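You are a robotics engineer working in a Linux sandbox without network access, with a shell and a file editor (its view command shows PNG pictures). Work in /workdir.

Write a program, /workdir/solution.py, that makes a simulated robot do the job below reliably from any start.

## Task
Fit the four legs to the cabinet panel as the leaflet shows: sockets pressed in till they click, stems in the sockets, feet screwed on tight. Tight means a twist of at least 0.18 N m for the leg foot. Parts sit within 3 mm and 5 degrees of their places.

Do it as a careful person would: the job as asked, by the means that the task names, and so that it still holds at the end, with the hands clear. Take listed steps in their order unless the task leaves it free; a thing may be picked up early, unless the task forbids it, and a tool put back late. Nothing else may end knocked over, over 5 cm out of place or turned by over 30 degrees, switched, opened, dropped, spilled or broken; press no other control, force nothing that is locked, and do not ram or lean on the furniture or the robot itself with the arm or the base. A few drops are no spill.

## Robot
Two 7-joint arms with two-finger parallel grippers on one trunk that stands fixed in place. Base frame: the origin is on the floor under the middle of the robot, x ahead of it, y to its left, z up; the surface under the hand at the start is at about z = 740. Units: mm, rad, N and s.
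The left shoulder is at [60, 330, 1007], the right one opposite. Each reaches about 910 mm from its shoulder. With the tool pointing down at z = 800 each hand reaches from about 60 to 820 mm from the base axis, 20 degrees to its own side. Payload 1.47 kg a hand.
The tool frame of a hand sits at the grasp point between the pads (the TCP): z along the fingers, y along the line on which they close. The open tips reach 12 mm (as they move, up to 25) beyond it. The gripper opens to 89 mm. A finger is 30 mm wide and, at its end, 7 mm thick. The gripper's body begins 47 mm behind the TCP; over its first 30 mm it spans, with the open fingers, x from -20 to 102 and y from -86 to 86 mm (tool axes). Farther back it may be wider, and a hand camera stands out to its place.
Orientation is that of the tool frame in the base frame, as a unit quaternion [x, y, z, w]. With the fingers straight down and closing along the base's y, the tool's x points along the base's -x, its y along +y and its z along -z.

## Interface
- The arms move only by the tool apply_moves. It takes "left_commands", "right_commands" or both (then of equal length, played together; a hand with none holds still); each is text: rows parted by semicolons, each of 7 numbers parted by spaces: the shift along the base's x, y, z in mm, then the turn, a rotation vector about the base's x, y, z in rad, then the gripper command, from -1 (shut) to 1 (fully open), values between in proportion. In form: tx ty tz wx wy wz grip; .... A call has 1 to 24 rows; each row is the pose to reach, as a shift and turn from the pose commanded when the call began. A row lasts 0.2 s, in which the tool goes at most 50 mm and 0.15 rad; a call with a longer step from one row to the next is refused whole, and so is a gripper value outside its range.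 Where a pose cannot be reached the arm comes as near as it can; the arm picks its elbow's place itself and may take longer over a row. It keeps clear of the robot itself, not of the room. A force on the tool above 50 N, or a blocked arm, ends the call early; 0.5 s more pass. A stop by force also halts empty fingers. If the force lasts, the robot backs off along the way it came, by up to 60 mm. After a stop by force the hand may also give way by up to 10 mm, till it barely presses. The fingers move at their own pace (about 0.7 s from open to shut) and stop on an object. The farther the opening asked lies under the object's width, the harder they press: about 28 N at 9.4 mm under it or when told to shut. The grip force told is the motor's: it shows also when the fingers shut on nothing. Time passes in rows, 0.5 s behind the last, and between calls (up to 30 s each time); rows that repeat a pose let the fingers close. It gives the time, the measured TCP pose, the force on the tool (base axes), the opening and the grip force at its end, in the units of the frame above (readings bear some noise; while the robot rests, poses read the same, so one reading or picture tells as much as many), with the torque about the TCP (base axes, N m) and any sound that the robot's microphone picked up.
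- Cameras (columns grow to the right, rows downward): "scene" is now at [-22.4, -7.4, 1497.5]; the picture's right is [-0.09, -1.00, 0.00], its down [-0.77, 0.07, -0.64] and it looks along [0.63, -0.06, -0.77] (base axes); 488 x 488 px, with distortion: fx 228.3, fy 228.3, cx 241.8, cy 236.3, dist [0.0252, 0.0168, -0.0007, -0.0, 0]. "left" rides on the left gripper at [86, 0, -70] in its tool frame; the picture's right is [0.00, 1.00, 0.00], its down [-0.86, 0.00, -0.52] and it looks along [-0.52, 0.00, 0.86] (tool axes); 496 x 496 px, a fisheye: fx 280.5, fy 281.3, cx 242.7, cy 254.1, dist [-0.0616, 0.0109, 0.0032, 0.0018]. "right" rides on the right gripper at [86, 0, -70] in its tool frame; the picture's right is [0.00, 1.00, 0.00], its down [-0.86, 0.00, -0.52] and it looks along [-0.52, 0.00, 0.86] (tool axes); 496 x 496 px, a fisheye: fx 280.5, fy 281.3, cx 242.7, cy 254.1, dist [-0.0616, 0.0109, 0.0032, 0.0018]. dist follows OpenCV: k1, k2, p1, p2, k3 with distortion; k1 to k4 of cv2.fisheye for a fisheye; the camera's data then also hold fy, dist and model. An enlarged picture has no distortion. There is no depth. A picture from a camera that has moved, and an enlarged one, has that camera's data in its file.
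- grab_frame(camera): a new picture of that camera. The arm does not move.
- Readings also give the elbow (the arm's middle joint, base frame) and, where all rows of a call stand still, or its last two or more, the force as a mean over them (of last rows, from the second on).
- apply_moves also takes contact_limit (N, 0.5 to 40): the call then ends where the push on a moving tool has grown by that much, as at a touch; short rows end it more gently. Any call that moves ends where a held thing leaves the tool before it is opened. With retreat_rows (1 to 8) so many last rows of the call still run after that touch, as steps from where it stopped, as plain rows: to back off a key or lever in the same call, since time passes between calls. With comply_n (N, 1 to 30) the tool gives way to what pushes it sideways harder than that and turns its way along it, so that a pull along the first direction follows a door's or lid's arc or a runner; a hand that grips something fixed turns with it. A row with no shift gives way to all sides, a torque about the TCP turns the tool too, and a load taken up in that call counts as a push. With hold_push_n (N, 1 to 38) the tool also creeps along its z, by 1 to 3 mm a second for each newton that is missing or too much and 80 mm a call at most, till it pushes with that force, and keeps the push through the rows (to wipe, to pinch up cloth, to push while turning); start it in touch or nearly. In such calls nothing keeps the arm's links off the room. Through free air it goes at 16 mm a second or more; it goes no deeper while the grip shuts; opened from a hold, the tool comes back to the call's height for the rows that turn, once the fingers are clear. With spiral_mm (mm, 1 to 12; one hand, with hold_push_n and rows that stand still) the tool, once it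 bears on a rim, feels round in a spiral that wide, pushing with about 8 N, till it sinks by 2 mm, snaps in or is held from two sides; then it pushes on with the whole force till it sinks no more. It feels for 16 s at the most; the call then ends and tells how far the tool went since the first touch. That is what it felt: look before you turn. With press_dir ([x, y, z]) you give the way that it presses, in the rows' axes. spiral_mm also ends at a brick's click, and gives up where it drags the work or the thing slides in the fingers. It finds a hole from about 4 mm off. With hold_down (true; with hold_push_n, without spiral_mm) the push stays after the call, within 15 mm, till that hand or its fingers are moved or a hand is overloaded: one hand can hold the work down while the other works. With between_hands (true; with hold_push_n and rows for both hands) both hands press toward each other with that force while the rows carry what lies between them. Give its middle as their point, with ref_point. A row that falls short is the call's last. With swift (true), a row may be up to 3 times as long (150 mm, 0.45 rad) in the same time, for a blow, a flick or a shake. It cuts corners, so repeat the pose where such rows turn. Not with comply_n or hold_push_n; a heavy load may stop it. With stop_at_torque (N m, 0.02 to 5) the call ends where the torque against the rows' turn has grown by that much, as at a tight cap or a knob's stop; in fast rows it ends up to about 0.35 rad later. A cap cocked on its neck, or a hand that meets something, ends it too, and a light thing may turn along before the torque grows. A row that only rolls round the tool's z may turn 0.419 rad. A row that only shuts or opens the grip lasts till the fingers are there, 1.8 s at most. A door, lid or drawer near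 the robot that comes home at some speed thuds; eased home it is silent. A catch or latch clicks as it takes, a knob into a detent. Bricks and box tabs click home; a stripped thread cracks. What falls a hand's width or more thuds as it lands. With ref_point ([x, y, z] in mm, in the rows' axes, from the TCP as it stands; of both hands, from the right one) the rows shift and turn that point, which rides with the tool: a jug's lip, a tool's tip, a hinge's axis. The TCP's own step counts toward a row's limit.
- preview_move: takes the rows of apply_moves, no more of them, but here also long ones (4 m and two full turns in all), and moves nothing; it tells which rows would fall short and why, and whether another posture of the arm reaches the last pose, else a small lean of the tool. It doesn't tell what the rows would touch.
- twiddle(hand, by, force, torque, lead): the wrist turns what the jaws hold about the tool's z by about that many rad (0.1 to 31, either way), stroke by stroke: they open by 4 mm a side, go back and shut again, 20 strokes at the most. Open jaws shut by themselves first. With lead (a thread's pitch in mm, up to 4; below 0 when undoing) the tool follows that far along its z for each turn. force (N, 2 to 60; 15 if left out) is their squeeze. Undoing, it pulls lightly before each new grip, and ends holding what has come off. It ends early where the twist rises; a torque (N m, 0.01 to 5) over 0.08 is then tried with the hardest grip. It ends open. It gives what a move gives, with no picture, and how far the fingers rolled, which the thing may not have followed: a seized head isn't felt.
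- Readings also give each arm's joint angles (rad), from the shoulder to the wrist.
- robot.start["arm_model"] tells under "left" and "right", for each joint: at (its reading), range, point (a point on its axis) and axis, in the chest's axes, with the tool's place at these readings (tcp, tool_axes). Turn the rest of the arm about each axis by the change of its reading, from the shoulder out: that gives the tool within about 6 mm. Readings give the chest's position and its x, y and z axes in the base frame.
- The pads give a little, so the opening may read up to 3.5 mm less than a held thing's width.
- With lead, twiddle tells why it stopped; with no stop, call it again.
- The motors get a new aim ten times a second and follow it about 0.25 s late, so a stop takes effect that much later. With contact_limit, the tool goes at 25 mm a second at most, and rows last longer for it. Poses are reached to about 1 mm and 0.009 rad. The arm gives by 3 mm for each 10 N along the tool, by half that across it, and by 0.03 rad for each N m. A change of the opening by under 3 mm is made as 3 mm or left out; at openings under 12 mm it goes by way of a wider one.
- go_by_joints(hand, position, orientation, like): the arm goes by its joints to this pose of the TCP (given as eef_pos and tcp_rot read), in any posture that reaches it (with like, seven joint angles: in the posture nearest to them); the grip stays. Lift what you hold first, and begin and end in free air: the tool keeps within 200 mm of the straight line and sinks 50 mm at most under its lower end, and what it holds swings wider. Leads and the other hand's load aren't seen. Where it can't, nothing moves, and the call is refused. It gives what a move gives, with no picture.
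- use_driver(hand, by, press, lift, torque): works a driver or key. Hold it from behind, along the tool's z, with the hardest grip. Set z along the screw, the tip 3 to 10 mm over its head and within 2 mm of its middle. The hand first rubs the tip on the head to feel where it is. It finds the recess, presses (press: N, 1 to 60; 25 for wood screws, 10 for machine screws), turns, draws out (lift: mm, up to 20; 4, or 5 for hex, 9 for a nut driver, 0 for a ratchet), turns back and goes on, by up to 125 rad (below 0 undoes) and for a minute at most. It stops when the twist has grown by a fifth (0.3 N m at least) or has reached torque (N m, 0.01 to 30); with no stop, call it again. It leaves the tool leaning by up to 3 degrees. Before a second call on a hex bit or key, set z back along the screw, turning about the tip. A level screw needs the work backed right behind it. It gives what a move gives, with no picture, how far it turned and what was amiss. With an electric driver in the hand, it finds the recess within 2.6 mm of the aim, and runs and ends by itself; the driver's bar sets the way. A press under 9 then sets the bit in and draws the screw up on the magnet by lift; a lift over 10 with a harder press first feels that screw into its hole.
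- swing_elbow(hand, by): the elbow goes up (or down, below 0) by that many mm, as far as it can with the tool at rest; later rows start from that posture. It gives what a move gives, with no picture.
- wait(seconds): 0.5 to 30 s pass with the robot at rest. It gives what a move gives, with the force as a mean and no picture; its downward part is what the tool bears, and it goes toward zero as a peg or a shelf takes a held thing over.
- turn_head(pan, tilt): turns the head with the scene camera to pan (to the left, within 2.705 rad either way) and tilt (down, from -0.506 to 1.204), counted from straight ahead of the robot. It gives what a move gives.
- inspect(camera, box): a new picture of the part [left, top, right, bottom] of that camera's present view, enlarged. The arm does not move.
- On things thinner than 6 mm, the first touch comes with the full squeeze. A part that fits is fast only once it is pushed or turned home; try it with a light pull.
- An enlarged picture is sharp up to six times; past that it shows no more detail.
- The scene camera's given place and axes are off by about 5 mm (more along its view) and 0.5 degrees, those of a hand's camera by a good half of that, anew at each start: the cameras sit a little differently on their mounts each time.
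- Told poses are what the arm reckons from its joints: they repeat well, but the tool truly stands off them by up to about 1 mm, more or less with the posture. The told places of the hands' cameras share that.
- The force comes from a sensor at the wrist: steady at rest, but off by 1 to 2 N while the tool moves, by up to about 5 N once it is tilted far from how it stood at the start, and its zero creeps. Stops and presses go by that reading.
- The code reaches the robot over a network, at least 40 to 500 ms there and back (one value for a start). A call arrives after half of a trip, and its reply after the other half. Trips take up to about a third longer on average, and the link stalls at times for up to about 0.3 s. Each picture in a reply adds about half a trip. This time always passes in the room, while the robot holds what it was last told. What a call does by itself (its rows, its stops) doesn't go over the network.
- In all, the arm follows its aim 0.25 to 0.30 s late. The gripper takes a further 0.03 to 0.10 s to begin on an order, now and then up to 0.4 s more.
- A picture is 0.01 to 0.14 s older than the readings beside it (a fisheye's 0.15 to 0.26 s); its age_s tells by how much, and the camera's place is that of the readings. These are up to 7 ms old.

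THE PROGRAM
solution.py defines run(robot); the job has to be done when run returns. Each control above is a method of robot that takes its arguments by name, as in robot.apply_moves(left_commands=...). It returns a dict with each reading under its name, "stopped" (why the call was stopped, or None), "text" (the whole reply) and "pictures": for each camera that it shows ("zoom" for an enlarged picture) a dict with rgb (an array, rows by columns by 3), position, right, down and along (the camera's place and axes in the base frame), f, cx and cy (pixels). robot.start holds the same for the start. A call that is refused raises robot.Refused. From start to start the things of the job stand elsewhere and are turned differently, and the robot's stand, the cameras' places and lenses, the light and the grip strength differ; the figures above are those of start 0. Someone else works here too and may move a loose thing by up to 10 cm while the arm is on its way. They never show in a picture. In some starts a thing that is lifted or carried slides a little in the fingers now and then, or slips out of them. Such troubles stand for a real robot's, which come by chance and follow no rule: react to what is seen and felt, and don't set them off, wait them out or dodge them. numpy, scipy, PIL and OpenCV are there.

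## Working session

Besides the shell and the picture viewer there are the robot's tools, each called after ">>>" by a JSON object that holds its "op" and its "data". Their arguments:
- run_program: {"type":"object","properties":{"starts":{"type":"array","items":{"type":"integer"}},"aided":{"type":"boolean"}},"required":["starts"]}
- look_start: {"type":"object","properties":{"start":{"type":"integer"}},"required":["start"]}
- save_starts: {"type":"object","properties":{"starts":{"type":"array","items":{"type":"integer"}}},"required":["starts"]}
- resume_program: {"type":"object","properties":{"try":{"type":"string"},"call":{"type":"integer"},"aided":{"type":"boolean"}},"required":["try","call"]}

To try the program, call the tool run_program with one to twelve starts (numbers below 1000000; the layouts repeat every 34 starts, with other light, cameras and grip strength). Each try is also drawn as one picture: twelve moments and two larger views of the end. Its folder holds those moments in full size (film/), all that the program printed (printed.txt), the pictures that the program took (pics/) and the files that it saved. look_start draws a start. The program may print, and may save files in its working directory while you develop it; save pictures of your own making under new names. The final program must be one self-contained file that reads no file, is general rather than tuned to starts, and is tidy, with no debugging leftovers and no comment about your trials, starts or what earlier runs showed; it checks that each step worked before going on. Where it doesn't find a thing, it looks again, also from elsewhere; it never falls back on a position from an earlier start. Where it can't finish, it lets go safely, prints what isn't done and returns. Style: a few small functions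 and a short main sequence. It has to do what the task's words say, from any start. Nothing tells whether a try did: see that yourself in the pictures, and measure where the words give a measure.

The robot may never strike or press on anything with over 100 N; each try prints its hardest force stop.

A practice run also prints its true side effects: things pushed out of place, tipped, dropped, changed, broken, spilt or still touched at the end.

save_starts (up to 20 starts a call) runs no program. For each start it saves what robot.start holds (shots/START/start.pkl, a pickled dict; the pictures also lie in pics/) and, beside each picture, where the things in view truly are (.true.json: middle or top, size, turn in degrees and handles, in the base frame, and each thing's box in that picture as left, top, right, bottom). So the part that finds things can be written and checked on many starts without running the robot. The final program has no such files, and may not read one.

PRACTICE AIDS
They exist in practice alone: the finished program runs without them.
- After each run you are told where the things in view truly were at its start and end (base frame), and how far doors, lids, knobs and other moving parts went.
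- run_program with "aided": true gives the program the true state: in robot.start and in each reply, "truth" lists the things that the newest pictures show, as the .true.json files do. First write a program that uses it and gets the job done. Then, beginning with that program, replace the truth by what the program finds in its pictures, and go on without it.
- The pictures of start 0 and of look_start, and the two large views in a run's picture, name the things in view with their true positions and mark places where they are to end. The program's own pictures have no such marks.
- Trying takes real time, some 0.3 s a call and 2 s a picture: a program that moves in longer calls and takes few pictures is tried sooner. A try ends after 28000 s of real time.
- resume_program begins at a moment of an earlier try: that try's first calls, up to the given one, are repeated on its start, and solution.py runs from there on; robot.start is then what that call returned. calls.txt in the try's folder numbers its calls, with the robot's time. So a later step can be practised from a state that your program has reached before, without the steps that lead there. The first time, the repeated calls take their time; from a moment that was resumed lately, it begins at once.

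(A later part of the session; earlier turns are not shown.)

```bash
cd /workdir; for d in runs/019*; do echo $d; grep -v '^\[[^]]*\]    \(play\|lined\|tighten\|gripped\)' $d/log.txt | cut -c1-200; done
```

```text
runs/019_start2
[16 29s 22r] calibrate left [6, 6, 6, 6] [0.6 2.9 2.6] [ 0.  -0.4 -0.2] [613.9 -49.7 770. ] rms 0.08
[31 57s 42r] calibrate right [6, 6, 6, 6] [1.6 0.1 3.8] [ 0.3  0.  -0.2] [615.3 -50.  770. ] rms 0.09
[31 57s 42r] calibrate scene [12] [1.2 1.3 5.1] [0.4 0.3 0. ] [614.6 -49.8 770. ] rms 0.07
[36 64s 51r] SURVEY 1 12 fitted 0 ste [ 460 -117  790] 1762/0.95; soc [466 252 758] 1889/1.00; foo [ 450 -346  755] 1600/1.00; foo [ 557 -342  755] 1698/1.00; foo [ 524 -416  755] 1741/1.00; soc [677 
[36 64s 51r] MOVE left socket [592.2 457.4 757.5] [90.  0.] corner 0
[40 75s 58r]    loose 2 socket [590.9 457.  757.5] moved [-1.3 -0.4  0. ] 0.3 tilt 0.0 share 0.98 err [-1.1 -0.   0.5] dyaw 0.3 truetilt 0
[46 86s 70r]    held 3 socket [691.2  88.9 837.4] moved [ 1.2 -1.   0.1] -0.1 tilt 0.5 share 1.00 err [ 0.2 -0.1 -0.6] dyaw -0.0 truetilt 0
[46 86s 70r] holes [1 2 0] [-0.   0.3  0. ]
[52 99s 89r] proud -0.88
[54 101s 91r] MOVE left socket [466.4 252.  757.5] [90.  0.] corner 2
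[57 106s 95r]    loose 4 socket [465.8 251.4 757.5] moved [-0.6 -0.7 -0. ] -0.1 tilt 0.0 share 0.99 err [-0.2 -0.6  0.5] dyaw -0.8 truetilt 0
[63 116s 106r]    held 5 socket [538.9  89.1 837.6] moved [-0.8 -1.  -0.2] 0.2 tilt 0.6 share 1.00 err [-0.1  0.1 -0.4] dyaw -0.2 truetilt 1
[63 116s 106r] holes [7 8 6] [-0.2  0.1  0. ]
[69 129s 126r] proud -1.94
[71 132s 128r] MOVE left socket [691.  381.6 757.5] [180.   0.] corner None
[76 137s 132r]    loose 6 socket [690.  381.4 757.5] moved [-1.  -0.1  0. ] -0.8 tilt 0.0 share 0.97 err [-1.  -0.6  0.5] dyaw -0.7 truetilt 0
[83 152s 146r] MOVE right socket [614.7 -50.7 787.5] [-90.   0.] corner 1
[89 162s 153r]    loose 7 socket [615.6 -52.3 787.5] moved [ 0.9 -1.6 -0. ] 0.2 tilt 0.0 share 0.96 err [ 0.6 -0.3  0.5] dyaw 0.4 truetilt 0
[95 172s 163r]    held 8 socket [ 689.  -190.1  837.4] moved [-0.3 -0.3 -0.1] 0.3 tilt 0.7 share 0.99 err [ 0.  -1.1 -0.6] dyaw 0.3 truetilt 1
[95 172s 163r] holes [4 5 3] [ 0.9 -0.3  0. ]
[101 185s 182r] proud -1.66
[103 188s 185r] MOVE left socket [676.6 199.6 757.5] [75.  0.] corner None
[109 199s 192r]    loose 9 socket [676.2 199.8 757.5] moved [-0.5  0.2 -0. ] -0.2 tilt 0.0 share 0.99 err [-0.8 -0.2  0.5] dyaw -0.7 truetilt 0
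[116 214s 206r] MOVE right socket [614.6 -49.5 787.5] [90.  0.] corner 3
[122 225s 213r]    loose 10 socket [614.9 -50.4 787.5] moved [ 0.3 -0.9 -0. ] -0.0 tilt 0.0 share 0.96 err [-0.1 -0.4  0.5] dyaw -0.2 truetilt 0
[126 231s 219r] TROUBLE the right hand was stopped: stopped in row 7 (right hand): the held thing left the tool; the commanded pose is now the measured one
[132 238s 228r] SURVEY 11 9 fitted 3 ste [ 460 -117  790] 1689/0.93; foo [ 450 -346  755] 1580/1.00; foo [ 557 -342  755] 1703/1.00; soc [629 -57 788] 2601/0.94; foo [ 524 -416  755] 1730/1.00; ste [ 
[132 238s 228r] MOVE right socket [629.2 -57.3 787.5] [90.  0.] corner 3
[136 248s 234r]    loose 12 socket [630.7 -57.8 787.5] moved [ 1.5 -0.6 -0. ] -0.9 tilt 0.0 share 0.91 err [ 0.7 -0.8  0.5] dyaw -0.4 truetilt 0
[142 258s 244r]    held 13 socket [ 538.7 -190.2  836.7] moved [-0.4 -0.4 -0.5] 0.3 tilt 0.7 share 1.00 err [-0.3 -0.2 -0.3] dyaw 0.1 truetilt 1
[142 258s 244r] holes [11 10  9] [ 1.  -0.4  0. ]
[148 271s 264r] proud -2.51
[155 279s 274r] SURVEY 14 8 fitted 4 ste [ 460 -117  790] 1601/0.91; foo [ 450 -346  755] 1623/1.00; foo [ 557 -342  755] 1716/1.00; foo [ 524 -416  755] 1743/1.00; ste [ 647 -325  790] 2325/0.93; ste
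[155 279s 274r] MOVE left stem [ 460.4 -116.7  790. ] [180.   0.] corner 0
[159 289s 280r]    loose 15 stem [ 461.2 -116.6  790. ] moved [ 0.8  0.1 -0. ] -10.2 tilt 0.0 share 1.00 err [ 0.2  0.4 -0. ] dyaw 0.6 truetilt 0
[165 299s 291r]    held 16 stem [688.6  89.5 894.9] moved [-0.7 -0.5 -0.5] -1.9 tilt 0.3 share 0.65 err [-1.4 -0.5 -0.1] dyaw 1.1 truetilt 0
[165 299s 291r]    seat 17 socket [689.1  90.4 777.5] moved [-0.8  0.   0. ] 0.0 tilt 0.0 share 0.98 err [-0.9  0.4 -0.5] dyaw -0.1 truetilt 1
[170 309s 302r] proud -0.21
[172 311s 304r] MOVE right stem [ 743.4 -307.7  790. ] [180.   0.] corner 1
[178 323s 312r]    loose 18 stem [ 744.6 -308.   790. ] moved [ 1.1 -0.3 -0. ] -2.6 tilt 0.0 share 0.99 err [-0.4 -1.  -0. ] dyaw 1.1 truetilt 0
[184 333s 323r]    held 19 stem [ 689.9 -188.6  895.1] moved [ 0.5  0.8 -0. ] -1.5 tilt 0.3 share 0.83 err [-0.1 -0.6  0.1] dyaw 0.2 truetilt 0
[184 333s 323r]    seat 20 socket [ 690.4 -190.1  777.5] moved [ 0.2  0.2 -0. ] 0.0 tilt 0.0 share 1.00 err [ 0.4 -0.1 -0.5] dyaw -0.1 truetilt 0
[189 343s 334r] proud 0.26
[191 345s 336r] MOVE right stem [ 538.1 -516.3  790. ] [165.   0.] corner 3
[194 350s 340r]    loose 21 stem [ 539.3 -516.7  790. ] moved [ 1.1 -0.5 -0. ] 21.8 tilt 0.0 share 1.00 err [-0.7  0.3 -0. ] dyaw 0.7 truetilt 0
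[200 361s 352r]    held 22 stem [ 538.7 -189.6  894.9] moved [ 0.4 -0.8 -0.3] -0.2 tilt 0.6 share 0.77 err [-0.3 -0.6 -0.1] dyaw 0.8 truetilt 0
[200 361s 352r]    seat 23 socket [ 540.4 -190.2  777.5] moved [ 0.1 -0.1 -0. ] 0.0 tilt 0.0 share 0.99 err [ 0.4 -0.2 -0.5] dyaw -0.1 truetilt 0
[205 370s 364r] proud 0.03
[207 373s 366r] MOVE right stem [ 647.1 -324.6  790. ] [195.   0.] corner 2
[210 377s 369r]    loose 24 stem [ 648.2 -325.3  790. ] moved [ 1.1 -0.7 -0. ] -10.1 tilt 0.0 share 1.00 err [ 0.2 -0.3 -0. ] dyaw 1.0 truetilt 0
[216 388s 379r]    held 25 stem [539.6  90.4 894.7] moved [ 0.1  0.1 -0.2] 0.2 tilt 0.8 share 0.73 err [ 0.6 -0.6 -0.3] dyaw 1.1 truetilt 1
[216 388s 379r]    seat 26 socket [540.6  89.9 777.5] moved [ 0.9 -0.6 -0. ] 0.0 tilt 0.0 share 1.00 err [ 0.6 -0.1 -0.5] dyaw -0.1 truetilt 0
[221 397s 391r] proud -0.13
[228 405s 399r] SURVEY 27 4 fitted 8 foo [ 450 -346  755] 1636/1.00; foo [ 557 -342  755] 1686/1.00; foo [ 524 -416  755] 1761/1.00; foo [ 680 -475  755] 1917/1.00
[228 405s 399r] MOVE right foot [ 450.1 -346.3  755. ] [180.   0.] corner 1
[232 414s 406r]    loose 28 foot [ 450.8 -346.9  755. ] moved [ 0.7 -0.5 -0. ] 0.0 tilt 0.0 share 0.98 err [-0.2 -0.9 -0. ] dyaw -0.0 truetilt 0
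[239 426s 418r]    held 29 foot [ 689.8 -188.9  940.4] moved [0.3 1.3 0.4] 0.0 tilt 0.3 share 0.96 err [0.8 0.1 0.4] dyaw 0.0 truetilt 0
[239 426s 418r]    seat 30 stem [ 690.2 -189.7  825. ] moved [-0.1  0.4  0. ] 0.0 tilt 0.0 share 0.93 err [0.2 0.3 0. ] dyaw -1.1 truetilt 0
[243 432s 424r] proud 12.54
[244 438s 432r] proud 10.15
[249 453s 448r] proud 8.44
[254 468s 463r] proud 6.54
[259 482s 479r] proud 4.64
[264 496s 495r] proud 2.44
[272 504s 505r] MOVE right foot [ 680.2 -474.9  755. ] [165.   0.] corner 3
[277 511s 510r]    loose 31 foot [ 681.2 -475.2  755. ] moved [ 1.  -0.3 -0. ] 0.0 tilt 0.0 share 1.00 err [ 0.2 -0.2 -0. ] dyaw -0.0 truetilt 0
[284 524s 524r]    held 32 foot [ 538.2 -189.1  940.4] moved [-0.7  0.9  0.4] 0.0 tilt 0.6 share 0.96 err [0.2 0.9 0.4] dyaw -0.0 truetilt 1
[284 524s 524r]    seat 33 stem [ 540.4 -189.7  825. ] moved [ 0.   0.5 -0. ] -0.0 tilt 0.0 share 0.96 err [ 0.4  0.3 -0. ] dyaw -0.1 truetilt 0
[288 530s 531r] proud 12.73
[289 536s 539r] proud 10.32
[294 551s 556r] proud 8.13
[299 566s 574r] proud 6.72
[304 582s 592r] proud 4.43
[309 594s 611r] proud 2.82
[313 598s 617r] TROUBLE the foot jammed on its thread
[318 610s 630r]    swing r [200.0, -619.7, 1030.5] ypr [-126.    0.   -0.] roll -2.04 F [0.5, 0.0, 0.2] M [0.0, 0.05, 0.0] gap 74.5 0.1 ['stops so far: 1, the hardest at 110 N']
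[321 610s 639r] SURVEY 34 3 fitted 9 ste [613 -45 820] 1228/0.62; foo [ 557 -342  755] 1702/1.00; foo [ 524 -416  755] 1772/1.00
[321 610s 639r] MOVE right foot [ 557.2 -341.9  755. ] [210.   0.] corner 3
[322 620s 673r]    swing r [556.5, -342.9, 975.4] ypr [-149.7   -0.2   -0.2] roll -0.55 F [0.2, -0.2, 0.3] M [0.02, 0.03, 0.0] gap 74.5 0.0 ['stops so far: 1, the hardest at 110 N']
[325 623s 678r]    loose 35 foot [ 558.2 -342.2  755. ] moved [ 1.  -0.4 -0. ] 0.0 tilt 0.0 share 0.99 err [ 0.2 -0.2 -0. ] dyaw 0.0 truetilt 0
[331 635s 691r]    held 36 foot [ 540.  -188.5  940.3] moved [0.8 1.3 0.3] 0.0 tilt 0.7 share 0.96 err [1.  0.5 0.3] dyaw -0.0 truetilt 1
[331 635s 691r]    seat 37 stem [ 539.2 -189.6  825. ] moved [-1.2  0.6 -0. ] -0.0 tilt 0.0 share 0.26 err [-150.8    0.4   -0. ] dyaw 2.9 truetilt 0
[331 635s 691r] TROUBLE the place for the foot was not seen
[338 654s 710r]    swing r [200.0, -620.2, 1030.9] ypr [-126.2    0.    -0. ] roll -2.04 F [0.0, 0.1, -0.2] M [-0.01, 0.02, -0.01] gap 73.8 0.1 ['stops so far: 1, the hardest at 110 N']
[341 654s 718r] SURVEY 38 3 fitted 9 ste [613 -45 820] 1376/0.66; foo [ 524 -416  755] 1745/1.00; foo [ 615 -329  755] 1723/1.00
[341 654s 718r] MOVE right foot [ 523.7 -415.6  755. ] [165.   0.] corner 3
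[342 664s 725r]    swing r [524.2, -415.7, 975.8] ypr [164.6   0.   -0.2] roll 0.09 F [-0.2, -0.1, 0.2] M [0.02, -0.03, 0.0] gap 73.8 0.0 ['stops so far: 1, the hardest at 110 N']
[345 667s 728r]    loose 39 foot [ 524.2 -415.7  755. ] moved [ 0.5 -0.1 -0. ] -0.0 tilt 0.0 share 1.00 err [-0.8  0.3 -0. ] dyaw 0.0 truetilt 0
[352 680s 742r]    held 40 foot [ 540.2 -188.1  940.5] moved [0.3 1.4 0.3] 0.0 tilt 0.2 share 0.98 err [0.2 0.9 0.5] dyaw -0.0 truetilt 0
[352 680s 742r]    seat 41 stem [ 539.6 -189.8  825. ] moved [-0.8  0.3 -0. ] -0.0 tilt 0.0 share 0.20 err [-150.4    0.2   -0. ] dyaw 2.9 truetilt 0
[352 680s 742r] TROUBLE the place for the foot was not seen
[359 697s 757r]    swing r [199.6, -620.5, 1030.0] ypr [-126.1    0.2    0.2] roll -2.04 F [0.3, 0.1, -0.1] M [-0.01, 0.06, -0.01] gap 73.8 0.0 ['stops so far: 1, the hardest at 110 N']
[362 697s 765r] SURVEY 42 3 fitted 9 foo [ 493 -328  755] 1681/1.00; ste [613 -45 820] 1372/0.66; foo [ 615 -329  755] 1709/1.00
[362 697s 765r] MOVE right foot [ 614.6 -329.   755. ] [225.   0.] corner 3
[363 707s 771r]    swing r [614.6, -330.1, 975.4] ypr [-136.3    0.1   -0. ] roll -0.76 F [0.2, -0.1, -0.1] M [0.01, 0.03, -0.01] gap 73.8 0.2 ['stops so far: 1, the hardest at 110 N']
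[366 711s 774r]    loose 43 foot [ 615.5 -329.6  755. ] moved [ 0.9 -0.5 -0. ] 0.0 tilt 0.0 share 0.99 err [ 0.5 -0.6 -0. ] dyaw -0.0 truetilt 0
[372 722s 787r]    held 44 foot [ 538.9 -189.7  940.1] moved [-0.3  0.5  0.4] 0.0 tilt 0.3 share 0.97 err [0.9 0.3 0.1] dyaw 0.0 truetilt 0
[372 722s 787r]    seat 45 stem [ 539.9 -189.7  825. ] moved [-0.5  0.5  0. ] 0.0 tilt 0.0 share 0.20 err [-150.1    0.3    0. ] dyaw 2.9 truetilt 0
[372 722s 787r] TROUBLE the place for the foot was not seen
[378 736s 804r]    swing r [199.4, -620.0, 1029.9] ypr [-125.9    0.1    0.1] roll -2.04 F [0.0, 0.2, 0.0] M [-0.03, 0.0, 0.0] gap 73.8 0.1 ['stops so far: 1, the hardest at 110 N']
[379 736s 805r] END [('stem', [690.0, 90.0, 825.0], 89.0, 0), ('stem', [620.0, -45.0, 820.0], -71.0, 0), ('stem', [540.0, 90.0, 825.0], 29.0, 0), ('stem', [690.0, -190.0, 825.0], -33.0, 0), ('socket',
runs/019_start4
[16 28s 23r] calibrate left [6, 6, 6, 6] [ 1.   2.8 -2.9] [ 0.2 -0.1 -0.1] [615.5  50.2 770. ] rms 0.05
[32 54s 42r] calibrate right [6, 6, 6, 6] [-1.4 -1.5 -0.4] [0.2 0.  0. ] [615.3  50.4 770. ] rms 0.09
[32 54s 42r] calibrate scene [12] [0.3 2.7 2.6] [-0.1 -0.   0. ] [615.4  50.3 770. ] rms 0.05
[37 61s 50r] SURVEY 1 12 fitted 0 ste [451  22 790] 1496/0.97; foo [ 466 -252  755] 1642/1.00; soc [460 357 758] 2039/0.93; foo [ 611 -255  755] 1881/1.00; soc [567 371 758] 2007/0.97; ste [ 613 -329 
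[37 61s 50r] MOVE left socket [460.5 356.8 757.5] [90.  0.] corner 0
[41 70s 56r]    loose 2 socket [460.8 357.  757.5] moved [ 0.3  0.2 -0. ] 0.8 tilt 0.0 share 1.00 err [-0.2 -0.   0.5] dyaw 0.8 truetilt 0
[47 79s 67r]    held 3 socket [690.3 190.4 837.3] moved [ 0.3  0.1 -0.3] 0.5 tilt 0.3 share 1.00 err [-0.7 -0.6  0.3] dyaw 0.6 truetilt 0
[47 79s 67r] holes [2 1 0] [-0.5 -0.5  0. ]
[53 92s 86r] proud -2.13
[55 94s 88r] MOVE left socket [625.3 541.8 757.5] [90.  0.] corner 2
[58 98s 91r]    loose 4 socket [626.3 541.6 757.5] moved [ 1.  -0.2 -0. ] 0.5 tilt 0.0 share 0.99 err [ 0.3 -0.4  0.5] dyaw 0.0 truetilt 0
[64 108s 103r]    held 5 socket [539.1 190.1 838.3] moved [ 0.1 -0.  -0.2] 0.1 tilt 0.6 share 1.00 err [-0.9 -0.9  0.3] dyaw 0.6 truetilt 0
[64 108s 103r] holes [8 7 6] [-0.6 -0.3  0. ]
[70 121s 124r] proud -1.45
[72 123s 126r] MOVE left socket [669.8 362.5 757.5] [90.  0.] corner 3
[75 127s 129r]    loose 6 socket [670.3 362.3 757.5] moved [ 0.4 -0.2 -0. ] 1.2 tilt 0.0 share 0.96 err [-0.7 -0.7  0.5] dyaw 0.8 truetilt 0
[81 137s 142r]    held 7 socket [540.6 -89.9 837.6] moved [-0.1 -0.1  0. ] 0.1 tilt 0.3 share 1.00 err [-0.4  0.1 -0.4] dyaw 0.2 truetilt 1
[81 137s 142r] holes [11 10  9] [-1.4 -0.1  0. ]
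[87 150s 162r] proud -2.48
[89 152s 164r] MOVE left socket [567.  371.5 757.5] [150.   0.] corner None
[92 157s 167r]    loose 8 socket [567.5 371.6 757.5] moved [ 0.5  0.1 -0. ] 0.6 tilt 0.0 share 0.90 err [-0.5 -0.4  0.5] dyaw -0.1 truetilt 0
[99 170s 180r] MOVE right socket [596.3  49.5 787.5] [-90.   0.] corner 1
[105 180s 187r]    loose 9 socket [596.7  50.5 787.5] moved [ 0.4  1.1 -0. ] -0.3 tilt 0.0 share 0.98 err [0.7 0.5 0.5] dyaw -0.3 truetilt 0
[111 189s 198r]    held 10 socket [690.1 -89.6 837.3] moved [-0.7  0.2  0. ] 0.4 tilt 0.4 share 0.98 err [ 0.1 -0.6  0.3] dyaw 0.3 truetilt 1
[111 189s 198r] holes [5 4 3] [-0.9 -0.6  0. ]
[117 202s 217r] proud -1.9
[124 209s 226r] SURVEY 11 8 fitted 4 ste [451  22 790] 1469/0.97; foo [ 466 -252  755] 1617/1.00; foo [ 611 -255  755] 1890/1.00; ste [ 613 -329  790] 1994/0.88; ste [ 622 -459  790] 2136/0.88; ste [ 
[124 209s 226r] MOVE left stem [450.6  22.  790. ] [150.   0.] corner 0
[128 216s 231r]    loose 12 stem [449.4  22.6 790. ] moved [-1.2  0.6  0. ] 3.0 tilt 0.0 share 1.00 err [-0.6  0.6  0. ] dyaw -0.5 truetilt 0
[134 226s 240r]    held 13 stem [689.6 191.4 894.6] moved [-0.6  0.7  0.2] -0.4 tilt 0.4 share 0.77 err [-1.4 -0.6 -0.4] dyaw -0.6 truetilt 1
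[134 226s 240r]    seat 14 socket [689.5 189.9 777.5] moved [ 0.  -0.1 -0. ] 0.0 tilt 0.0 share 1.00 err [-0.5 -0.1 -0.5] dyaw 0.2 truetilt 0
[139 235s 251r] proud 0.13
[141 237s 253r] MOVE right stem [ 622.1 -458.7  790. ] [165.   0.] corner 1
[147 248s 261r]    loose 15 stem [ 620.1 -458.8  790. ] moved [-2.1 -0.1 -0. ] -21.8 tilt 0.0 share 0.95 err [-0.9  0.2 -0. ] dyaw 4.0 truetilt 0
[153 257s 270r]    held 16 stem [690.5 -89.9 895.4] moved [0.1 0.3 0. ] -3.1 tilt 0.3 share 0.69 err [ 0.5 -0.9  0.4] dyaw 1.1 truetilt 0
[153 257s 271r]    seat 17 socket [690.  -89.7 777.5] moved [ 0.2  0.4 -0. ] -0.0 tilt 0.0 share 1.00 err [ 0.   0.3 -0.5] dyaw 0.2 truetilt 1
[158 266s 282r] proud 0.54
[160 269s 284r] MOVE right stem [ 741.1 -245.3  790. ] [195.   0.] corner 3
[163 273s 287r]    loose 18 stem [ 740.1 -246.1  790. ] moved [-1.  -0.8 -0. ] -6.5 tilt 0.0 share 0.99 err [ 0.1 -0.1 -0. ] dyaw 2.1 truetilt 0
[169 283s 298r]    held 19 stem [540.7 -90.7 894.6] moved [-0.5 -0.6 -0.1] -1.4 tilt 0.2 share 0.78 err [ 0.7 -0.7 -0.4] dyaw 1.0 truetilt 0
[169 283s 298r]    seat 20 socket [540.2 -89.9 777.5] moved [ 0.8  0.1 -0. ] -0.0 tilt 0.0 share 1.00 err [ 0.2  0.1 -0.5] dyaw 0.2 truetilt 0
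[174 292s 308r] proud -0.51
[176 294s 310r] MOVE right stem [ 612.6 -329.5  790. ] [225.   0.] corner None
< truncated lines 148-154 >
...2009/1.
[197 311s 333r] TROUBLE no stem can be gripped
[198 311s 334r] END [('stem', [690.0, 190.0, 825.0], 150.0, 0), ('stem', [689.0, -90.0, 825.0], -150.0, 0), ('stem', [540.0, -90.0, 825.0], 30.0, 0), ('stem', [691.0, -369.0, 757.0], -159.0, 90), ('so
runs/019_start7
[17 31s 25r] calibrate left [6, 6, 6, 6] [-0.5  0.9 -2.1] [0.1 0.3 0.2] [613.9 -50.2 770. ] rms 0.07
[32 61s 46r] calibrate right [6, 6, 6, 6] [-2.6 -0.2 -0.8] [-0.  -0.2 -0. ] [615.  -49.9 770. ] rms 0.04
[32 61s 46r] calibrate scene [12] [-3.4  3.3 -8.3] [-0.4 -0.1 -0.2] [614.5 -50.1 770. ] rms 0.06
[37 69s 55r] SURVEY 1 12 fitted 0 ste [ 429 -146  790] 1108/0.85; foo [ 451 -314  755] 1513/1.00; soc [535 296 758] 1983/0.93; foo [ 545 -354  755] 1592/1.00; soc [654 212 758] 2139/1.00; soc [553 435
[37 69s 55r] MOVE left socket [708.8 307.  757.5] [90.  0.] corner 0
[41 78s 61r]    loose 2 socket [708.4 307.  757.5] moved [-0.4 -0.1 -0. ] 0.5 tilt 0.0 share 0.98 err [-0.6 -1.   0.5] dyaw 0.5 truetilt 0
[47 88s 72r]    held 3 socket [690.3  90.3 836.9] moved [ 0.3  0.6 -0.2] 0.0 tilt 0.4 share 1.00 err [-0.7 -0.7 -0.1] dyaw -0.2 truetilt 0
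[47 88s 73r] holes [1 2 0] [-0.6 -0.1  0. ]
[53 102s 93r] proud -2.18
[55 105s 96r] MOVE left socket [552.8 435.3 757.5] [90.  0.] corner 2
[58 110s 100r]    loose 4 socket [551.9 434.8 757.5] moved [-0.9 -0.5 -0. ] 0.2 tilt 0.0 share 0.96 err [-0.1 -1.2  0.5] dyaw 0.1 truetilt 0
[64 122s 112r]    held 5 socket [539.   91.3 837.7] moved [-0.7  0.4 -0.4] 0.2 tilt 0.7 share 0.99 err [-1.  -0.7 -0.3] dyaw 0.1 truetilt 1
[64 122s 112r] holes [7 8 6] [-0.8 -0.3  0. ]
[70 136s 133r] proud -1.91
[72 139s 136r] MOVE left socket [535.4 295.8 757.5] [30.  0.] corner None
[75 143s 140r]    loose 6 socket [534.6 295.4 757.5] moved [-0.8 -0.4 -0. ] 0.6 tilt 0.0 share 0.88 err [-0.4 -0.6  0.5] dyaw 0.6 truetilt 0
[82 159s 155r] MOVE right socket [614.6 -50.  787.5] [90.  0.] corner 1
[88 170s 163r]    loose 7 socket [615.  -49.5 787.5] moved [ 0.4  0.6 -0. ] -0.5 tilt 0.0 share 0.98 err [-1.  -0.5  0.5] dyaw -0.6 truetilt 0
[94 180s 175r]    held 8 socket [ 688.5 -190.   837.9] moved [-0.1 -0.1  0. ] -0.0 tilt 0.3 share 1.00 err [-0.5 -0.  -0.1] dyaw 0.0 truetilt 0
[94 180s 175r] holes [4 5 3] [0.1 0.2 0. ]
[100 194s 196r] proud -1.55
[102 197s 199r] MOVE left socket [654.3 211.6 757.5] [90.  0.] corner None
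[108 207s 206r]    loose 9 socket [653.7 210.9 757.5] moved [-0.6 -0.7 -0. ] -0.3 tilt 0.0 share 0.98 err [-0.3 -1.1  0.5] dyaw -0.2 truetilt 0
[115 222s 221r] MOVE right socket [614.3 -49.5 787.5] [90.  0.] corner 3
[121 234s 229r]    loose 10 socket [615.5 -48.9 787.5] moved [ 1.2  0.6 -0. ] -0.2 tilt 0.0 share 0.96 err [-0.5  0.1  0.5] dyaw -0.3 truetilt 0
[127 244s 238r]    held 11 socket [ 538.8 -189.2  837.7] moved [0.  0.7 0. ] -0.3 tilt 0.6 share 1.00 err [-1.2 -0.2 -0.3] dyaw -0.8 truetilt 1
[127 244s 238r] holes [10 11  9] [0.1 0.3 0. ]
[133 258s 259r] proud -1.46
[140 267s 269r] SURVEY 12 8 fitted 4 ste [ 429 -146  790] 1099/0.85; foo [ 451 -314  755] 1537/1.00; foo [ 545 -354  755] 1583/1.00; ste [ 489 -503  790] 1931/0.91; ste [ 667 -280  790] 1878/0.86; foo
[140 267s 269r] MOVE left stem [ 429.1 -145.7  790. ] [120.   0.] corner 0
[144 277s 275r]    loose 13 stem [ 428.7 -145.1  790. ] moved [-0.4  0.6  0. ] 15.8 tilt 0.0 share 1.00 err [-1.3  0.9  0. ] dyaw -1.4 truetilt 0
[150 287s 287r]    held 14 stem [690.2  90.6 895. ] moved [ 0.8  1.  -0. ] 0.4 tilt 0.6 share 0.74 err [-0.8 -0.4 -0. ] dyaw -0.8 truetilt 1
[150 287s 287r]    seat 15 socket [688.6  90.1 777.5] moved [-0.6  0.5 -0. ] 0.0 tilt 0.0 share 1.00 err [-1.4  0.1 -0.5] dyaw -0.1 truetilt 2
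[155 298s 299r] proud 0.57
[157 300s 301r] MOVE right stem [ 488.6 -502.6  790. ] [165.   0.] corner 1
[163 311s 309r]    loose 16 stem [ 488.9 -502.7  790. ] moved [ 0.4 -0.   0. ] -27.5 tilt 0.0 share 1.00 err [-1.1  0.3  0. ] dyaw -0.7 truetilt 0
[169 322s 319r]    held 17 stem [ 688.7 -189.8  895.6] moved [-0.   0.5  0.5] 0.7 tilt 0.5 share 0.68 err [-1.3 -0.8  0.6] dyaw 0.7 truetilt 0
[169 322s 319r]    seat 18 socket [ 689.3 -190.   777.5] moved [ 0.1 -0.  -0. ] -0.0 tilt 0.0 share 1.00 err [-0.7 -0.  -0.5] dyaw -0.1 truetilt 0
[174 333s 330r] proud 0.27
[176 335s 332r] MOVE right stem [ 666.8 -279.5  790. ] [105.   0.] corner 3
[179 342s 338r]    loose 19 stem [ 667.4 -279.1  790. ] moved [0.6 0.4 0. ] 25.9 tilt 0.0 share 1.00 err [-0.6 -0.1  0. ] dyaw -0.4 truetilt 0
[185 352s 349r]    held 20 stem [ 539.  -189.5  895.2] moved [-0.2  0.4  0.6] 0.6 tilt 0.3 share 0.75 err [-1.   0.5  0.2] dyaw 0.4 truetilt 0
[185 352s 349r]    seat 21 socket [ 539.1 -189.5  777.5] moved [-0.2  0.1  0. ] -0.0 tilt 0.0 share 1.00 err [-0.9  0.5 -0.5] dyaw -0.1 truetilt 1
[190 363s 361r] proud 0.89
[192 366s 364r] MOVE right stem [ 808.2 -295.2  790. ] [180.   13.8] corner None
[195 370s 368r]    loose 22 stem [ 809.1 -294.7  790. ] moved [ 0.9  0.5 -0. ] 16.9 tilt 0.0 share 1.00 err [-0.9  0.3 -0. ] dyaw -0.2 truetilt 0
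[202 385s 381r] MOVE right stem [614.8 -49.4 820. ] [165.   0.] corner 2
[205 389s 384r]    loose 23 stem [614.9 -48.9 820. ] moved [ 0.   0.5 -0. ] -2.0 tilt 0.0 share 0.94 err [-1.1  0.1 -0. ] dyaw -2.7 truetilt 0
[211 400s 394r]    held 24 stem [539.3  90.4 895.3] moved [-0.7 -0.1  0.4] 1.2 tilt 0.5 share 0.74 err [-0.7  0.4  0.3] dyaw -1.9 truetilt 1
[211 400s 394r]    seat 25 socket [539.4  90.4 777.5] moved [ 0.5  0.6 -0. ] -0.0 tilt 0.0 share 1.00 err [-0.6  0.4 -0.5] dyaw -0.1 truetilt 0
[216 410s 406r] proud 0.37
[223 418s 414r] SURVEY 26 4 fitted 8 foo [ 451 -314  755] 1542/1.00; foo [ 545 -354  755] 1606/1.00; foo [ 671 -501  755] 1987/1.00; foo [ 780 -392  755] 1979/1.00
[223 418s 414r] MOVE right foot [ 671.2 -501.   755. ] [165.   0.] corner 1
[227 427s 420r]    loose 27 foot [ 671.2 -500.8  755. ] moved [0.1 0.2 0. ] 0.0 tilt 0.0 share 0.97 err [-1.8  0.2  0. ] dyaw 0.0 truetilt 0
[234 441s 433r]    held 28 foot [ 688.3 -189.6  939.4] moved [-1.2  1.1  0. ] 0.0 tilt 0.2 share 1.00 err [-0.7 -0.6  0.4] dyaw -0.0 truetilt 0
[234 441s 434r]    seat 29 stem [ 689.2 -190.   825. ] moved [-0.1  0.  -0. ] 0.0 tilt 0.0 share 1.00 err [-0.8 -0.  -0. ] dyaw -0.1 truetilt 0
[238 448s 440r] proud 12.41
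[239 454s 450r] proud 10.33
[244 470s 468r] proud 8.72
[249 486s 486r] proud 5.92
[254 502s 505r] proud 3.21
[259 517s 525r] proud 0.51
[266 525s 535r] MOVE right foot [ 545.4 -353.9  755. ] [180.   0.] corner 3
[271 533s 542r]    loose 30 foot [ 544.9 -353.9  755. ] moved [-0.5 -0.   0. ] 0.0 tilt 0.0 share 0.96 err [-1.1  0.1  0. ] dyaw -0.0 truetilt 0
[278 546s 554r]    held 31 foot [ 538.  -190.4  940.6] moved [-2.  -0.2  0.5] 0.0 tilt 0.2 share 0.99 err [-0.  -0.4  0.6] dyaw 0.0 truetilt 0
[278 546s 554r]    seat 32 stem [ 540.  -190.7  825. ] moved [ 0.9 -1.2  0. ] 0.0 tilt 0.0 share 0.96 err [-0.  -0.7  0. ] dyaw -0.1 truetilt 0
[282 553s 560r] proud 12.89
[283 558s 567r] proud 10.89
[288 574s 584r] proud 9.01
[293 588s 603r] proud 6.21
[298 603s 626r] proud 3.49
[303 618s 678r] proud 1.27
[312 628s 692r] MOVE right foot [ 451.3 -313.9  755. ] [195.   0.] corner 2
[315 633s 698r]    loose 33 foot [ 450.7 -314.1  755. ] moved [-0.6 -0.2  0. ] -0.0 tilt 0.0 share 0.96 err [-1.3 -0.1  0. ] dyaw -0.0 truetilt 0
[322 648s 714r]    held 34 foot [537.1  90.  940.7] moved [-2.3 -0.1  0.6] 0.0 tilt 0.3 share 0.94 err [ 0.1 -0.   0.7] dyaw -0.0 truetilt 1
[322 648s 714r]    seat 35 stem [540.   89.8 825. ] moved [ 0.6 -0.7  0. ] -0.0 tilt 0.0 share 1.00 err [ 0.  -0.2  0. ] dyaw -2.1 truetilt 0
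[326 654s 723r] proud 12.74
[327 661s 735r] proud 10.55
[332 676s 754r] proud 8.45
[337 692s 771r] proud 4.85
[342 707s 793r] proud 2.25
[347 722s 817r] proud -1.05
[355 731s 832r] MOVE right foot [ 780.1 -392.3  755. ] [180.    6.9] corner None
[358 737s 838r]    loose 36 foot [ 780.1 -391.7  755. ] moved [ 0.   0.6 -0. ] -0.0 tilt 0.0 share 0.98 err [-0.9  0.3 -0. ] dyaw -0.0 truetilt 0
[365 753s 856r] MOVE left foot [594.9 -50.3 785. ] [120.   0.] corner 0
[371 766s 866r]    loose 37 foot [595.3 -50.  785. ] moved [ 0.3  0.3 -0. ] -0.0 tilt 0.0 share 0.97 err [-0.7  0.  -0. ] dyaw 0.0 truetilt 0
[378 780s 881r]    held 38 foot [688.8  90.9 939.1] moved [-0.2  0.5  0.1] 0.0 tilt 0.5 share 0.96 err [-1.2 -1.1  0.1] dyaw 0.0 truetilt 0
[378 780s 881r]    seat 39 stem [688.2  89.2 825. ] moved [-0.3 -0.9 -0. ] -0.0 tilt 0.0 share 0.98 err [-0.8 -0.8 -1. ] dyaw -0.1 truetilt 0
[382 786s 891r] proud 12.84
[383 792s 903r] proud 10.85
[388 808s 924r] proud 8.95
[393 824s 946r] proud 6.54
[398 838s 962r] proud 5.25
[403 853s 979r] proud 3.95
[408 858s 988r] TROUBLE the foot jammed on its thread
[413 872s 1007r]    swing l [199.6, 620.4, 1030.4] ypr [126.1   0.   -0. ] roll 2.04 F [-0.6, 0.1, 0.2] M [0.0, -0.09, -0.01] gap 73.6 0.1 ['stops so far: 1, the hardest at 122 N']
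[416 872s 1014r] SURVEY 40 1 fitted 11 ste [599 -50 820] 1310/0.66
[417 882s 1020r]    swing r [434.0, -49.0, 1069.7] ypr [180.   -0.1  -0. ] roll 0.64 F [0.7, 0.5, -0.2] M [-0.06, 0.09, 0.01] gap 73.6 0.1 ['stops so far: 1, the hardest at 122 N']
[420 884s 1025r] SURVEY 41 1 fitted 11 ste [599 -50 820] 1310/0.66
[423 891s 1031r] SURVEY 42 1 fitted 11 ste [599 -50 820] 1310/0.66
[424 895s 1034r]    swing r [199.6, -620.0, 1029.5] ypr [-126.1   -0.3    0. ] roll -2.04 F [0.5, 0.6, -0.4] M [-0.07, 0.05, 0.0] gap 73.6 0.1 ['stops so far: 1, the hardest at 122 N']
[425 898s 1037r]    swing l [435.4, 279.7, 1070.7] ypr [180.   -0.2  -0. ] roll -0.13 F [-0.8, 0.3, -0.1] M [-0.03, -0.11, -0.01] gap 73.6 0.1 ['stops so far: 1, the hardest at 122 N']
[428 901s 1041r] SURVEY 43 1 fitted 11 ste [599 -50 820] 1310/0.66
[429 905s 1044r]    swing l [199.8, 619.9, 1030.0] ypr [126.    0.   -0.3] roll 2.05 F [-0.7, 0.1, 0.2] M [0.0, -0.1, -0.02] gap 73.6 0.0 ['stops so far: 1, the hardest at 122 N']
[430 909s 1047r]    swing r [614.6, -49.5, 1070.4] ypr [-179.9    0.1    0.2] roll 0.47 F [1.0, 1.1, 0.0] M [-0.13, 0.11, -0.01] gap 73.6 0.0 ['stops so far: 1, the hardest at 122 N']
[433 912s 1053r] SURVEY 44 1 fitted 11 ste [599 -50 820] 1310/0.66
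[436 919s 1060r] SURVEY 45 1 fitted 11 ste [599 -50 820] 1310/0.66
[437 925s 1064r]    swing r [199.8, -620.3, 1029.9] ypr [-126.     0.1    0.1] roll -2.04 F [0.9, 0.7, 0.0] M [-0.1, 0.11, -0.02] gap 73.6 0.0 ['stops so far: 1, the hardest at 122 N']
[438 928s 1067r]    swing l [615.7, 279.2, 1070.2] ypr [-179.9   -0.1    0.1] roll -0.10 F [-1.1, 0.2, 0.7] M [-0.01, -0.15, -0.01] gap 73.6 0.1 ['stops so far: 1, the hardest at 122 N']
[441 931s 1075r] SURVEY 46 1 fitted 11 ste [599 -50 820] 1310/0.66
[441 931s 1075r] TROUBLE no further foot was found
[442 939s 1080r]    swing l [199.5, 619.9, 1030.2] ypr [126.1  -0.2  -0.2] roll 2.04 F [-1.1, 0.2, 0.2] M [-0.02, -0.16, -0.02] gap 73.6 0.2 ['stops so far: 1, the hardest at 122 N']
[445 939s 1086r] SURVEY 47 1 fitted 11 ste [599 -50 820] 1387/0.68
[446 948s 1092r]    swing r [434.6, -49.5, 1070.0] ypr [-180.     0.1   -0.1] roll 0.64 F [1.2, 1.0, -0.1] M [-0.14, 0.15, 0.0] gap 73.6 0.1 ['stops so far: 1, the hardest at 122 N']
[449 951s 1097r] SURVEY 48 1 fitted 11 ste [599 -50 820] 1387/0.68
[452 958s 1103r] SURVEY 49 1 fitted 11 ste [599 -50 820] 1387/0.68
[453 962s 1107r]    swing r [199.7, -620.2, 1029.9] ypr [-126.2    0.     0.3] roll -2.04 F [0.5, 0.6, -0.2] M [-0.07, 0.09, 0.0] gap 73.6 0.0 ['stops so far: 1, the hardest at 122 N']
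[454 965s 1110r]    swing l [435.5, 279.5, 1070.5] ypr [-179.9    0.1    0.2] roll -0.14 F [-1.1, -0.1, 0.3] M [0.03, -0.15, -0.02] gap 73.6 0.1 ['stops so far: 1, the hardest at 122 N']
[457 968s 1113r] SURVEY 50 1 fitted 11 ste [599 -50 820] 1387/0.68
[458 972s 1117r]    swing l [200.3, 619.9, 1030.1] ypr [126.    0.1   0.1] roll 2.04 F [-0.8, 0.1, 0.5] M [0.01, -0.12, -0.01] gap 73.6 0.1 ['stops so far: 1, the hardest at 122 N']
[459 976s 1120r]    swing r [614.3, -50.2, 1070.1] ypr [-179.9   -0.    -0.2] roll 0.48 F [1.0, 0.9, -0.5] M [-0.12, 0.13, 0.0] gap 73.6 0.1 ['stops so far: 1, the hardest at 122 N']
[462 979s 1125r] SURVEY 51 1 fitted 11 ste [599 -50 820] 1387/0.68
[465 986s 1132r] SURVEY 52 1 fitted 11 ste [599 -50 820] 1387/0.68
[466 992s 1135r]    swing r [199.9, -619.6, 1030.2] ypr [-126.    -0.1    0.2] roll -2.05 F [1.0, 0.5, 0.1] M [-0.06, 0.14, -0.01] gap 73.6 0.1 ['stops so far: 1, the hardest at 122 N']
[467 995s 1137r]    swing l [615.2, 279.2, 1069.7] ypr [180.   0.  -0.] roll -0.10 F [-0.9, 0.3, 0.5] M [-0.02, -0.13, -0.01] gap 73.6 0.0 ['stops so far: 1, the hardest at 122 N']
[470 998s 1144r] SURVEY 53 1 fitted 11 ste [599 -50 820] 1387/0.68
[470 998s 1144r] TROUBLE no further foot was found
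[471 1006s 1148r]    swing l [199.5, 619.9, 1030.1] ypr [126.   -0.3  -0.2] roll 2.05 F [-0.9, 0.2, 0.6] M [-0.01, -0.13, -0.02] gap 73.6 0.0 ['stops so far: 1, the hardest at 122 N']
[474 1006s 1153r] SURVEY 54 1 fitted 11 ste [599 -50 820] 1311/0.66
[475 1015s 1157r]    swing r [434.0, -49.6, 1069.7] ypr [180.    0.   -0.1] roll 0.64 F [0.7, 0.8, 0.1] M [-0.1, 0.08, 0.01] gap 73.6 0.0 ['stops so far: 1, the hardest at 122 N']
[478 1018s 1160r] SURVEY 55 1 fitted 11 ste [599 -50 820] 1311/0.66
[481 1024s 1165r] SURVEY 56 1 fitted 11 ste [599 -50 820] 1311/0.66
[482 1028s 1167r]    swing r [200.3, -620.3, 1029.6] ypr [-126.3   -0.1   -0.2] roll -2.04 F [0.8, 0.7, -0.4] M [-0.08, 0.1, 0.0] gap 73.6 0.1 ['stops so far: 1, the hardest at 122 N']
[483 1032s 1169r]    swing l [435.8, 279.4, 1070.0] ypr [-180.     0.1   -0.1] roll -0.13 F [-1.1, 0.7, 0.4] M [-0.09, -0.15, -0.01] gap 73.6 0.0 ['stops so far: 1, the hardest at 122 N']
[486 1034s 1172r] SURVEY 57 1 fitted 11 ste [599 -50 820] 1311/0.66
[487 1039s 1174r]    swing l [199.7, 620.4, 1030.1] ypr [126.3  -0.1  -0.1] roll 2.04 F [-1.0, 0.1, 0.4] M [0.01, -0.15, -0.02] gap 73.6 0.1 ['stops so far: 1, the hardest at 122 N']
[488 1042s 1176r]    swing r [614.9, -50.2, 1069.7] ypr [-179.7   -0.    -0.2] roll 0.46 F [0.6, 0.4, -0.6] M [-0.06, 0.07, -0.02] gap 73.6 0.0 ['stops so far: 1, the hardest at 122 N']
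[491 1045s 1181r] SURVEY 58 1 fitted 11 ste [599 -50 820] 1311/0.66
[494 1052s 1187r] SURVEY 59 1 fitted 11 ste [599 -50 820] 1311/0.66
[495 1058s 1190r]    swing r [199.6, -619.6, 1029.8] ypr [-126.    -0.1    0.1] roll -2.04 F [0.5, 0.7, -0.2] M [-0.11, 0.06, 0.0] gap 73.6 0.1 ['stops so far: 1, the hardest at 122 N']
[496 1061s 1192r]    swing l [615.5, 279.2, 1070.3] ypr [180.    0.1  -0. ] roll -0.10 F [-0.9, 0.0, 0.4] M [0.02, -0.14, -0.03] gap 73.6 0.1 ['stops so far: 1, the hardest at 122 N']
[499 1064s 1199r] SURVEY 60 1 fitted 11 ste [599 -50 820] 1311/0.66
[499 1064s 1199r] TROUBLE no further foot was found
[500 1072s 1203r]    swing l [199.5, 619.6, 1030.0] ypr [126.3   0.1  -0.1] roll 2.04 F [-1.0, 0.1, 0.5] M [0.01, -0.13, -0.01] gap 73.6 0.1 ['stops so far: 1, the hardest at 122 N']
[501 1072s 1204r] END [('stem', [599.0, -50.0, 820.0], -161.0, 0), ('stem', [690.0, -190.0, 825.0], -33.0, 0), ('stem', [541.0, -190.0, 825.0], 147.0, 1), ('stem', [540.0, 90.0, 825.0], 147.0, 0), ('s
```

```bash
cd /workdir && awk -F'[][ ]' '$2>=396 && $2<=412' runs/019_start7/log.txt | sed 's/; the commanded pose.*//' | cut -c1-260; echo; awk -F'[][ ]' '$2>=176 && $2<=192' runs/019_start4/log.txt | sed 's/; the commanded pose.*//' | cut -c1-330; echo;  awk -F'[][ ]' '$2>=122 && $2<=126' runs/019_start2/log.txt | sed 's/; the commanded pose.*//' | cut -c1-260
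```

```text
[398 838s 962r]    play 22 {'hold_push_n': 4, 'stop_at_torque': 0.11} l [688.3, 90.0, 894.5] ypr [17.8 -0.3 -0.2] roll 2.29 F [-0.9, 0.9, 3.9] M [-0.02, -0.08, 0.0] gap 51.6 27.9 
[398 838s 962r] proud 5.25
[399 840s 963r]    play 4 {'hold_push_n': 1, 'comply_n': 1.5} l [688.1, 90.0, 894.5] ypr [18.1 -0.4 -0.2] roll 2.29 F [-0.7, 0.3, 0.8] M [-0.05, -0.11, -0.02] gap 51.6 28.4 
[403 853s 979r]    play 22 {'hold_push_n': 4, 'stop_at_torque': 0.11} l [687.1, 89.7, 893.2] ypr [45.3 -0.3 -0. ] roll 1.83 F [0.2, -0.3, 0.9] M [0.01, -0.05, -0.17] gap 51.6 27.5 ['stopped in row 22 (left hand): the torque grew by the amount asked
[403 853s 979r] proud 3.95
[404 854s 981r]    tighten l [687.0, 89.8, 893.2] ypr [43.9 -0.1  0. ] roll 1.86 F [-1.1, 0.1, 0.9] M [-0.01, -0.14, -0.01] gap 51.6 27.7 
[405 855s 983r]    tighten l [686.9, 89.6, 893.2] ypr [41.8 -0.1 -0.1] roll 1.89 F [-1.0, 0.5, 0.4] M [-0.07, -0.12, -0.01] gap 51.6 27.6 
[406 856s 985r]    tighten l [687.0, 89.6, 893.2] ypr [40.  -0.2  0.1] roll 1.92 F [-0.8, 0.6, 0.5] M [-0.06, -0.17, -0.01] gap 51.6 27.3 
[407 857s 987r]    tighten l [687.2, 89.5, 893.2] ypr [38.2 -0.2  0.2] roll 1.95 F [0.4, -0.9, 0.3] M [0.07, -0.05, 0.24] gap 51.6 28.5 
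[408 858s 988r]    tighten l [687.3, 89.5, 893.1] ypr [36.4 -0.1  0.1] roll 1.98 F [-0.2, -0.7, 0.5] M [0.03, -0.1, 0.26] gap 51.6 27.8 
[408 858s 988r] TROUBLE the foot jammed on its thread
[409 864s 998r]    play 23  l [601.8, -54.9, 846.8] ypr [148.4  -1.9  -1. ] roll -0.14 F [-1.4, 0.5, 1.4] M [-0.02, -0.1, -0.02] gap 49.2 24.9 ['stops so far: 1, the hardest at 122 N', 'stopped in row 23 (left hand): the force on the tool passed its limit at 1
[410 865s 1000r]    play 1  l [602.0, -54.8, 846.5] ypr [148.4  -1.8  -1. ] roll -0.13 F [-1.0, 0.1, 0.0] M [0.0, -0.15, -0.01] gap 73.6 0.0 ['stops so far: 1, the hardest at 122 N']
[411 866s 1002r]    play 3  l [601.9, -55.2, 911.2] ypr [148.4  -1.8  -1. ] roll -0.13 F [-0.8, 0.4, -0.2] M [-0.05, -0.11, 0.0] gap 73.6 0.0 ['stops so far: 1, the hardest at 122 N']
[412 868s 1004r]    play 3  l [601.6, -54.6, 969.9] ypr [148.4  -1.8  -1. ] roll -0.12 F [-0.9, -0.2, 0.2] M [0.03, -0.13, -0.01] gap 73.6 0.1 ['stops so far: 1, the hardest at 122 N']

[176 294s 310r] MOVE right stem [ 612.6 -329.5  790. ] [225.   0.] corner None
[181 299s 314r]    loose 21 stem [ 611.7 -329.5  790. ] moved [-0.9 -0.1 -0. ] -18.8 tilt 0.0 share 1.00 err [-0.3  0.5 -0. ] dyaw -0.2 truetilt 0
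[184 304s 317r]    gripped r [611.1, -329.5, 805.5] ypr [-136.8   -0.1    0. ] roll -0.75 F [-1.0, -0.1, -0.4] M [0.03, -0.12, 0.01] gap 33.9 27.7 
[185 306s 320r]    play 23  r [611.7, -276.1, 955.9] ypr [-138.1   -0.1   -0.3] roll -0.62 F [-0.6, 0.1, -0.5] M [-0.02, -0.09, 0.0] gap 0.0 22.6 ['heard: thud', 'stopped in row 9 (right hand): the held thing left the tool
[185 306s 320r] TROUBLE the right hand was stopped: stopped in row 9 (right hand): the held thing left the tool
[191 311s 326r] SURVEY 22 5 fitted 7 foo [ 466 -252  755] 1626/1.00; foo [ 611 -255  755] 1834/1.00; ste FALLEN [ 692 -369  757] 2085/0.89; foo [ 812 -238  755] 1961/1.00; foo [ 794 -401  755] 1978/1.00
[191 311s 326r] TROUBLE no stem can be gripped

[122 225s 213r]    loose 10 socket [614.9 -50.4 787.5] moved [ 0.3 -0.9 -0. ] -0.0 tilt 0.0 share 0.96 err [-0.1 -0.4  0.5] dyaw -0.2 truetilt 0
[125 229s 217r]    gripped r [615.5, -50.6, 811.3] ypr [164.7  -0.1   0.2] roll 0.75 F [-0.3, 0.1, 0.2] M [-0.02, -0.04, -0.01] gap 38.5 27.8 
[126 231s 219r]    play 12  r [592.6, -93.5, 896.5] ypr [169.3  -0.2  -0.1] roll 0.62 F [0.1, 0.5, 0.3] M [-0.08, 0.0, 0.0] gap 0.0 21.1 ['stopped in row 7 (right hand): the held thing left the tool
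[126 231s 219r] TROUBLE the right hand was stopped: stopped in row 7 (right hand): the held thing left the tool
```

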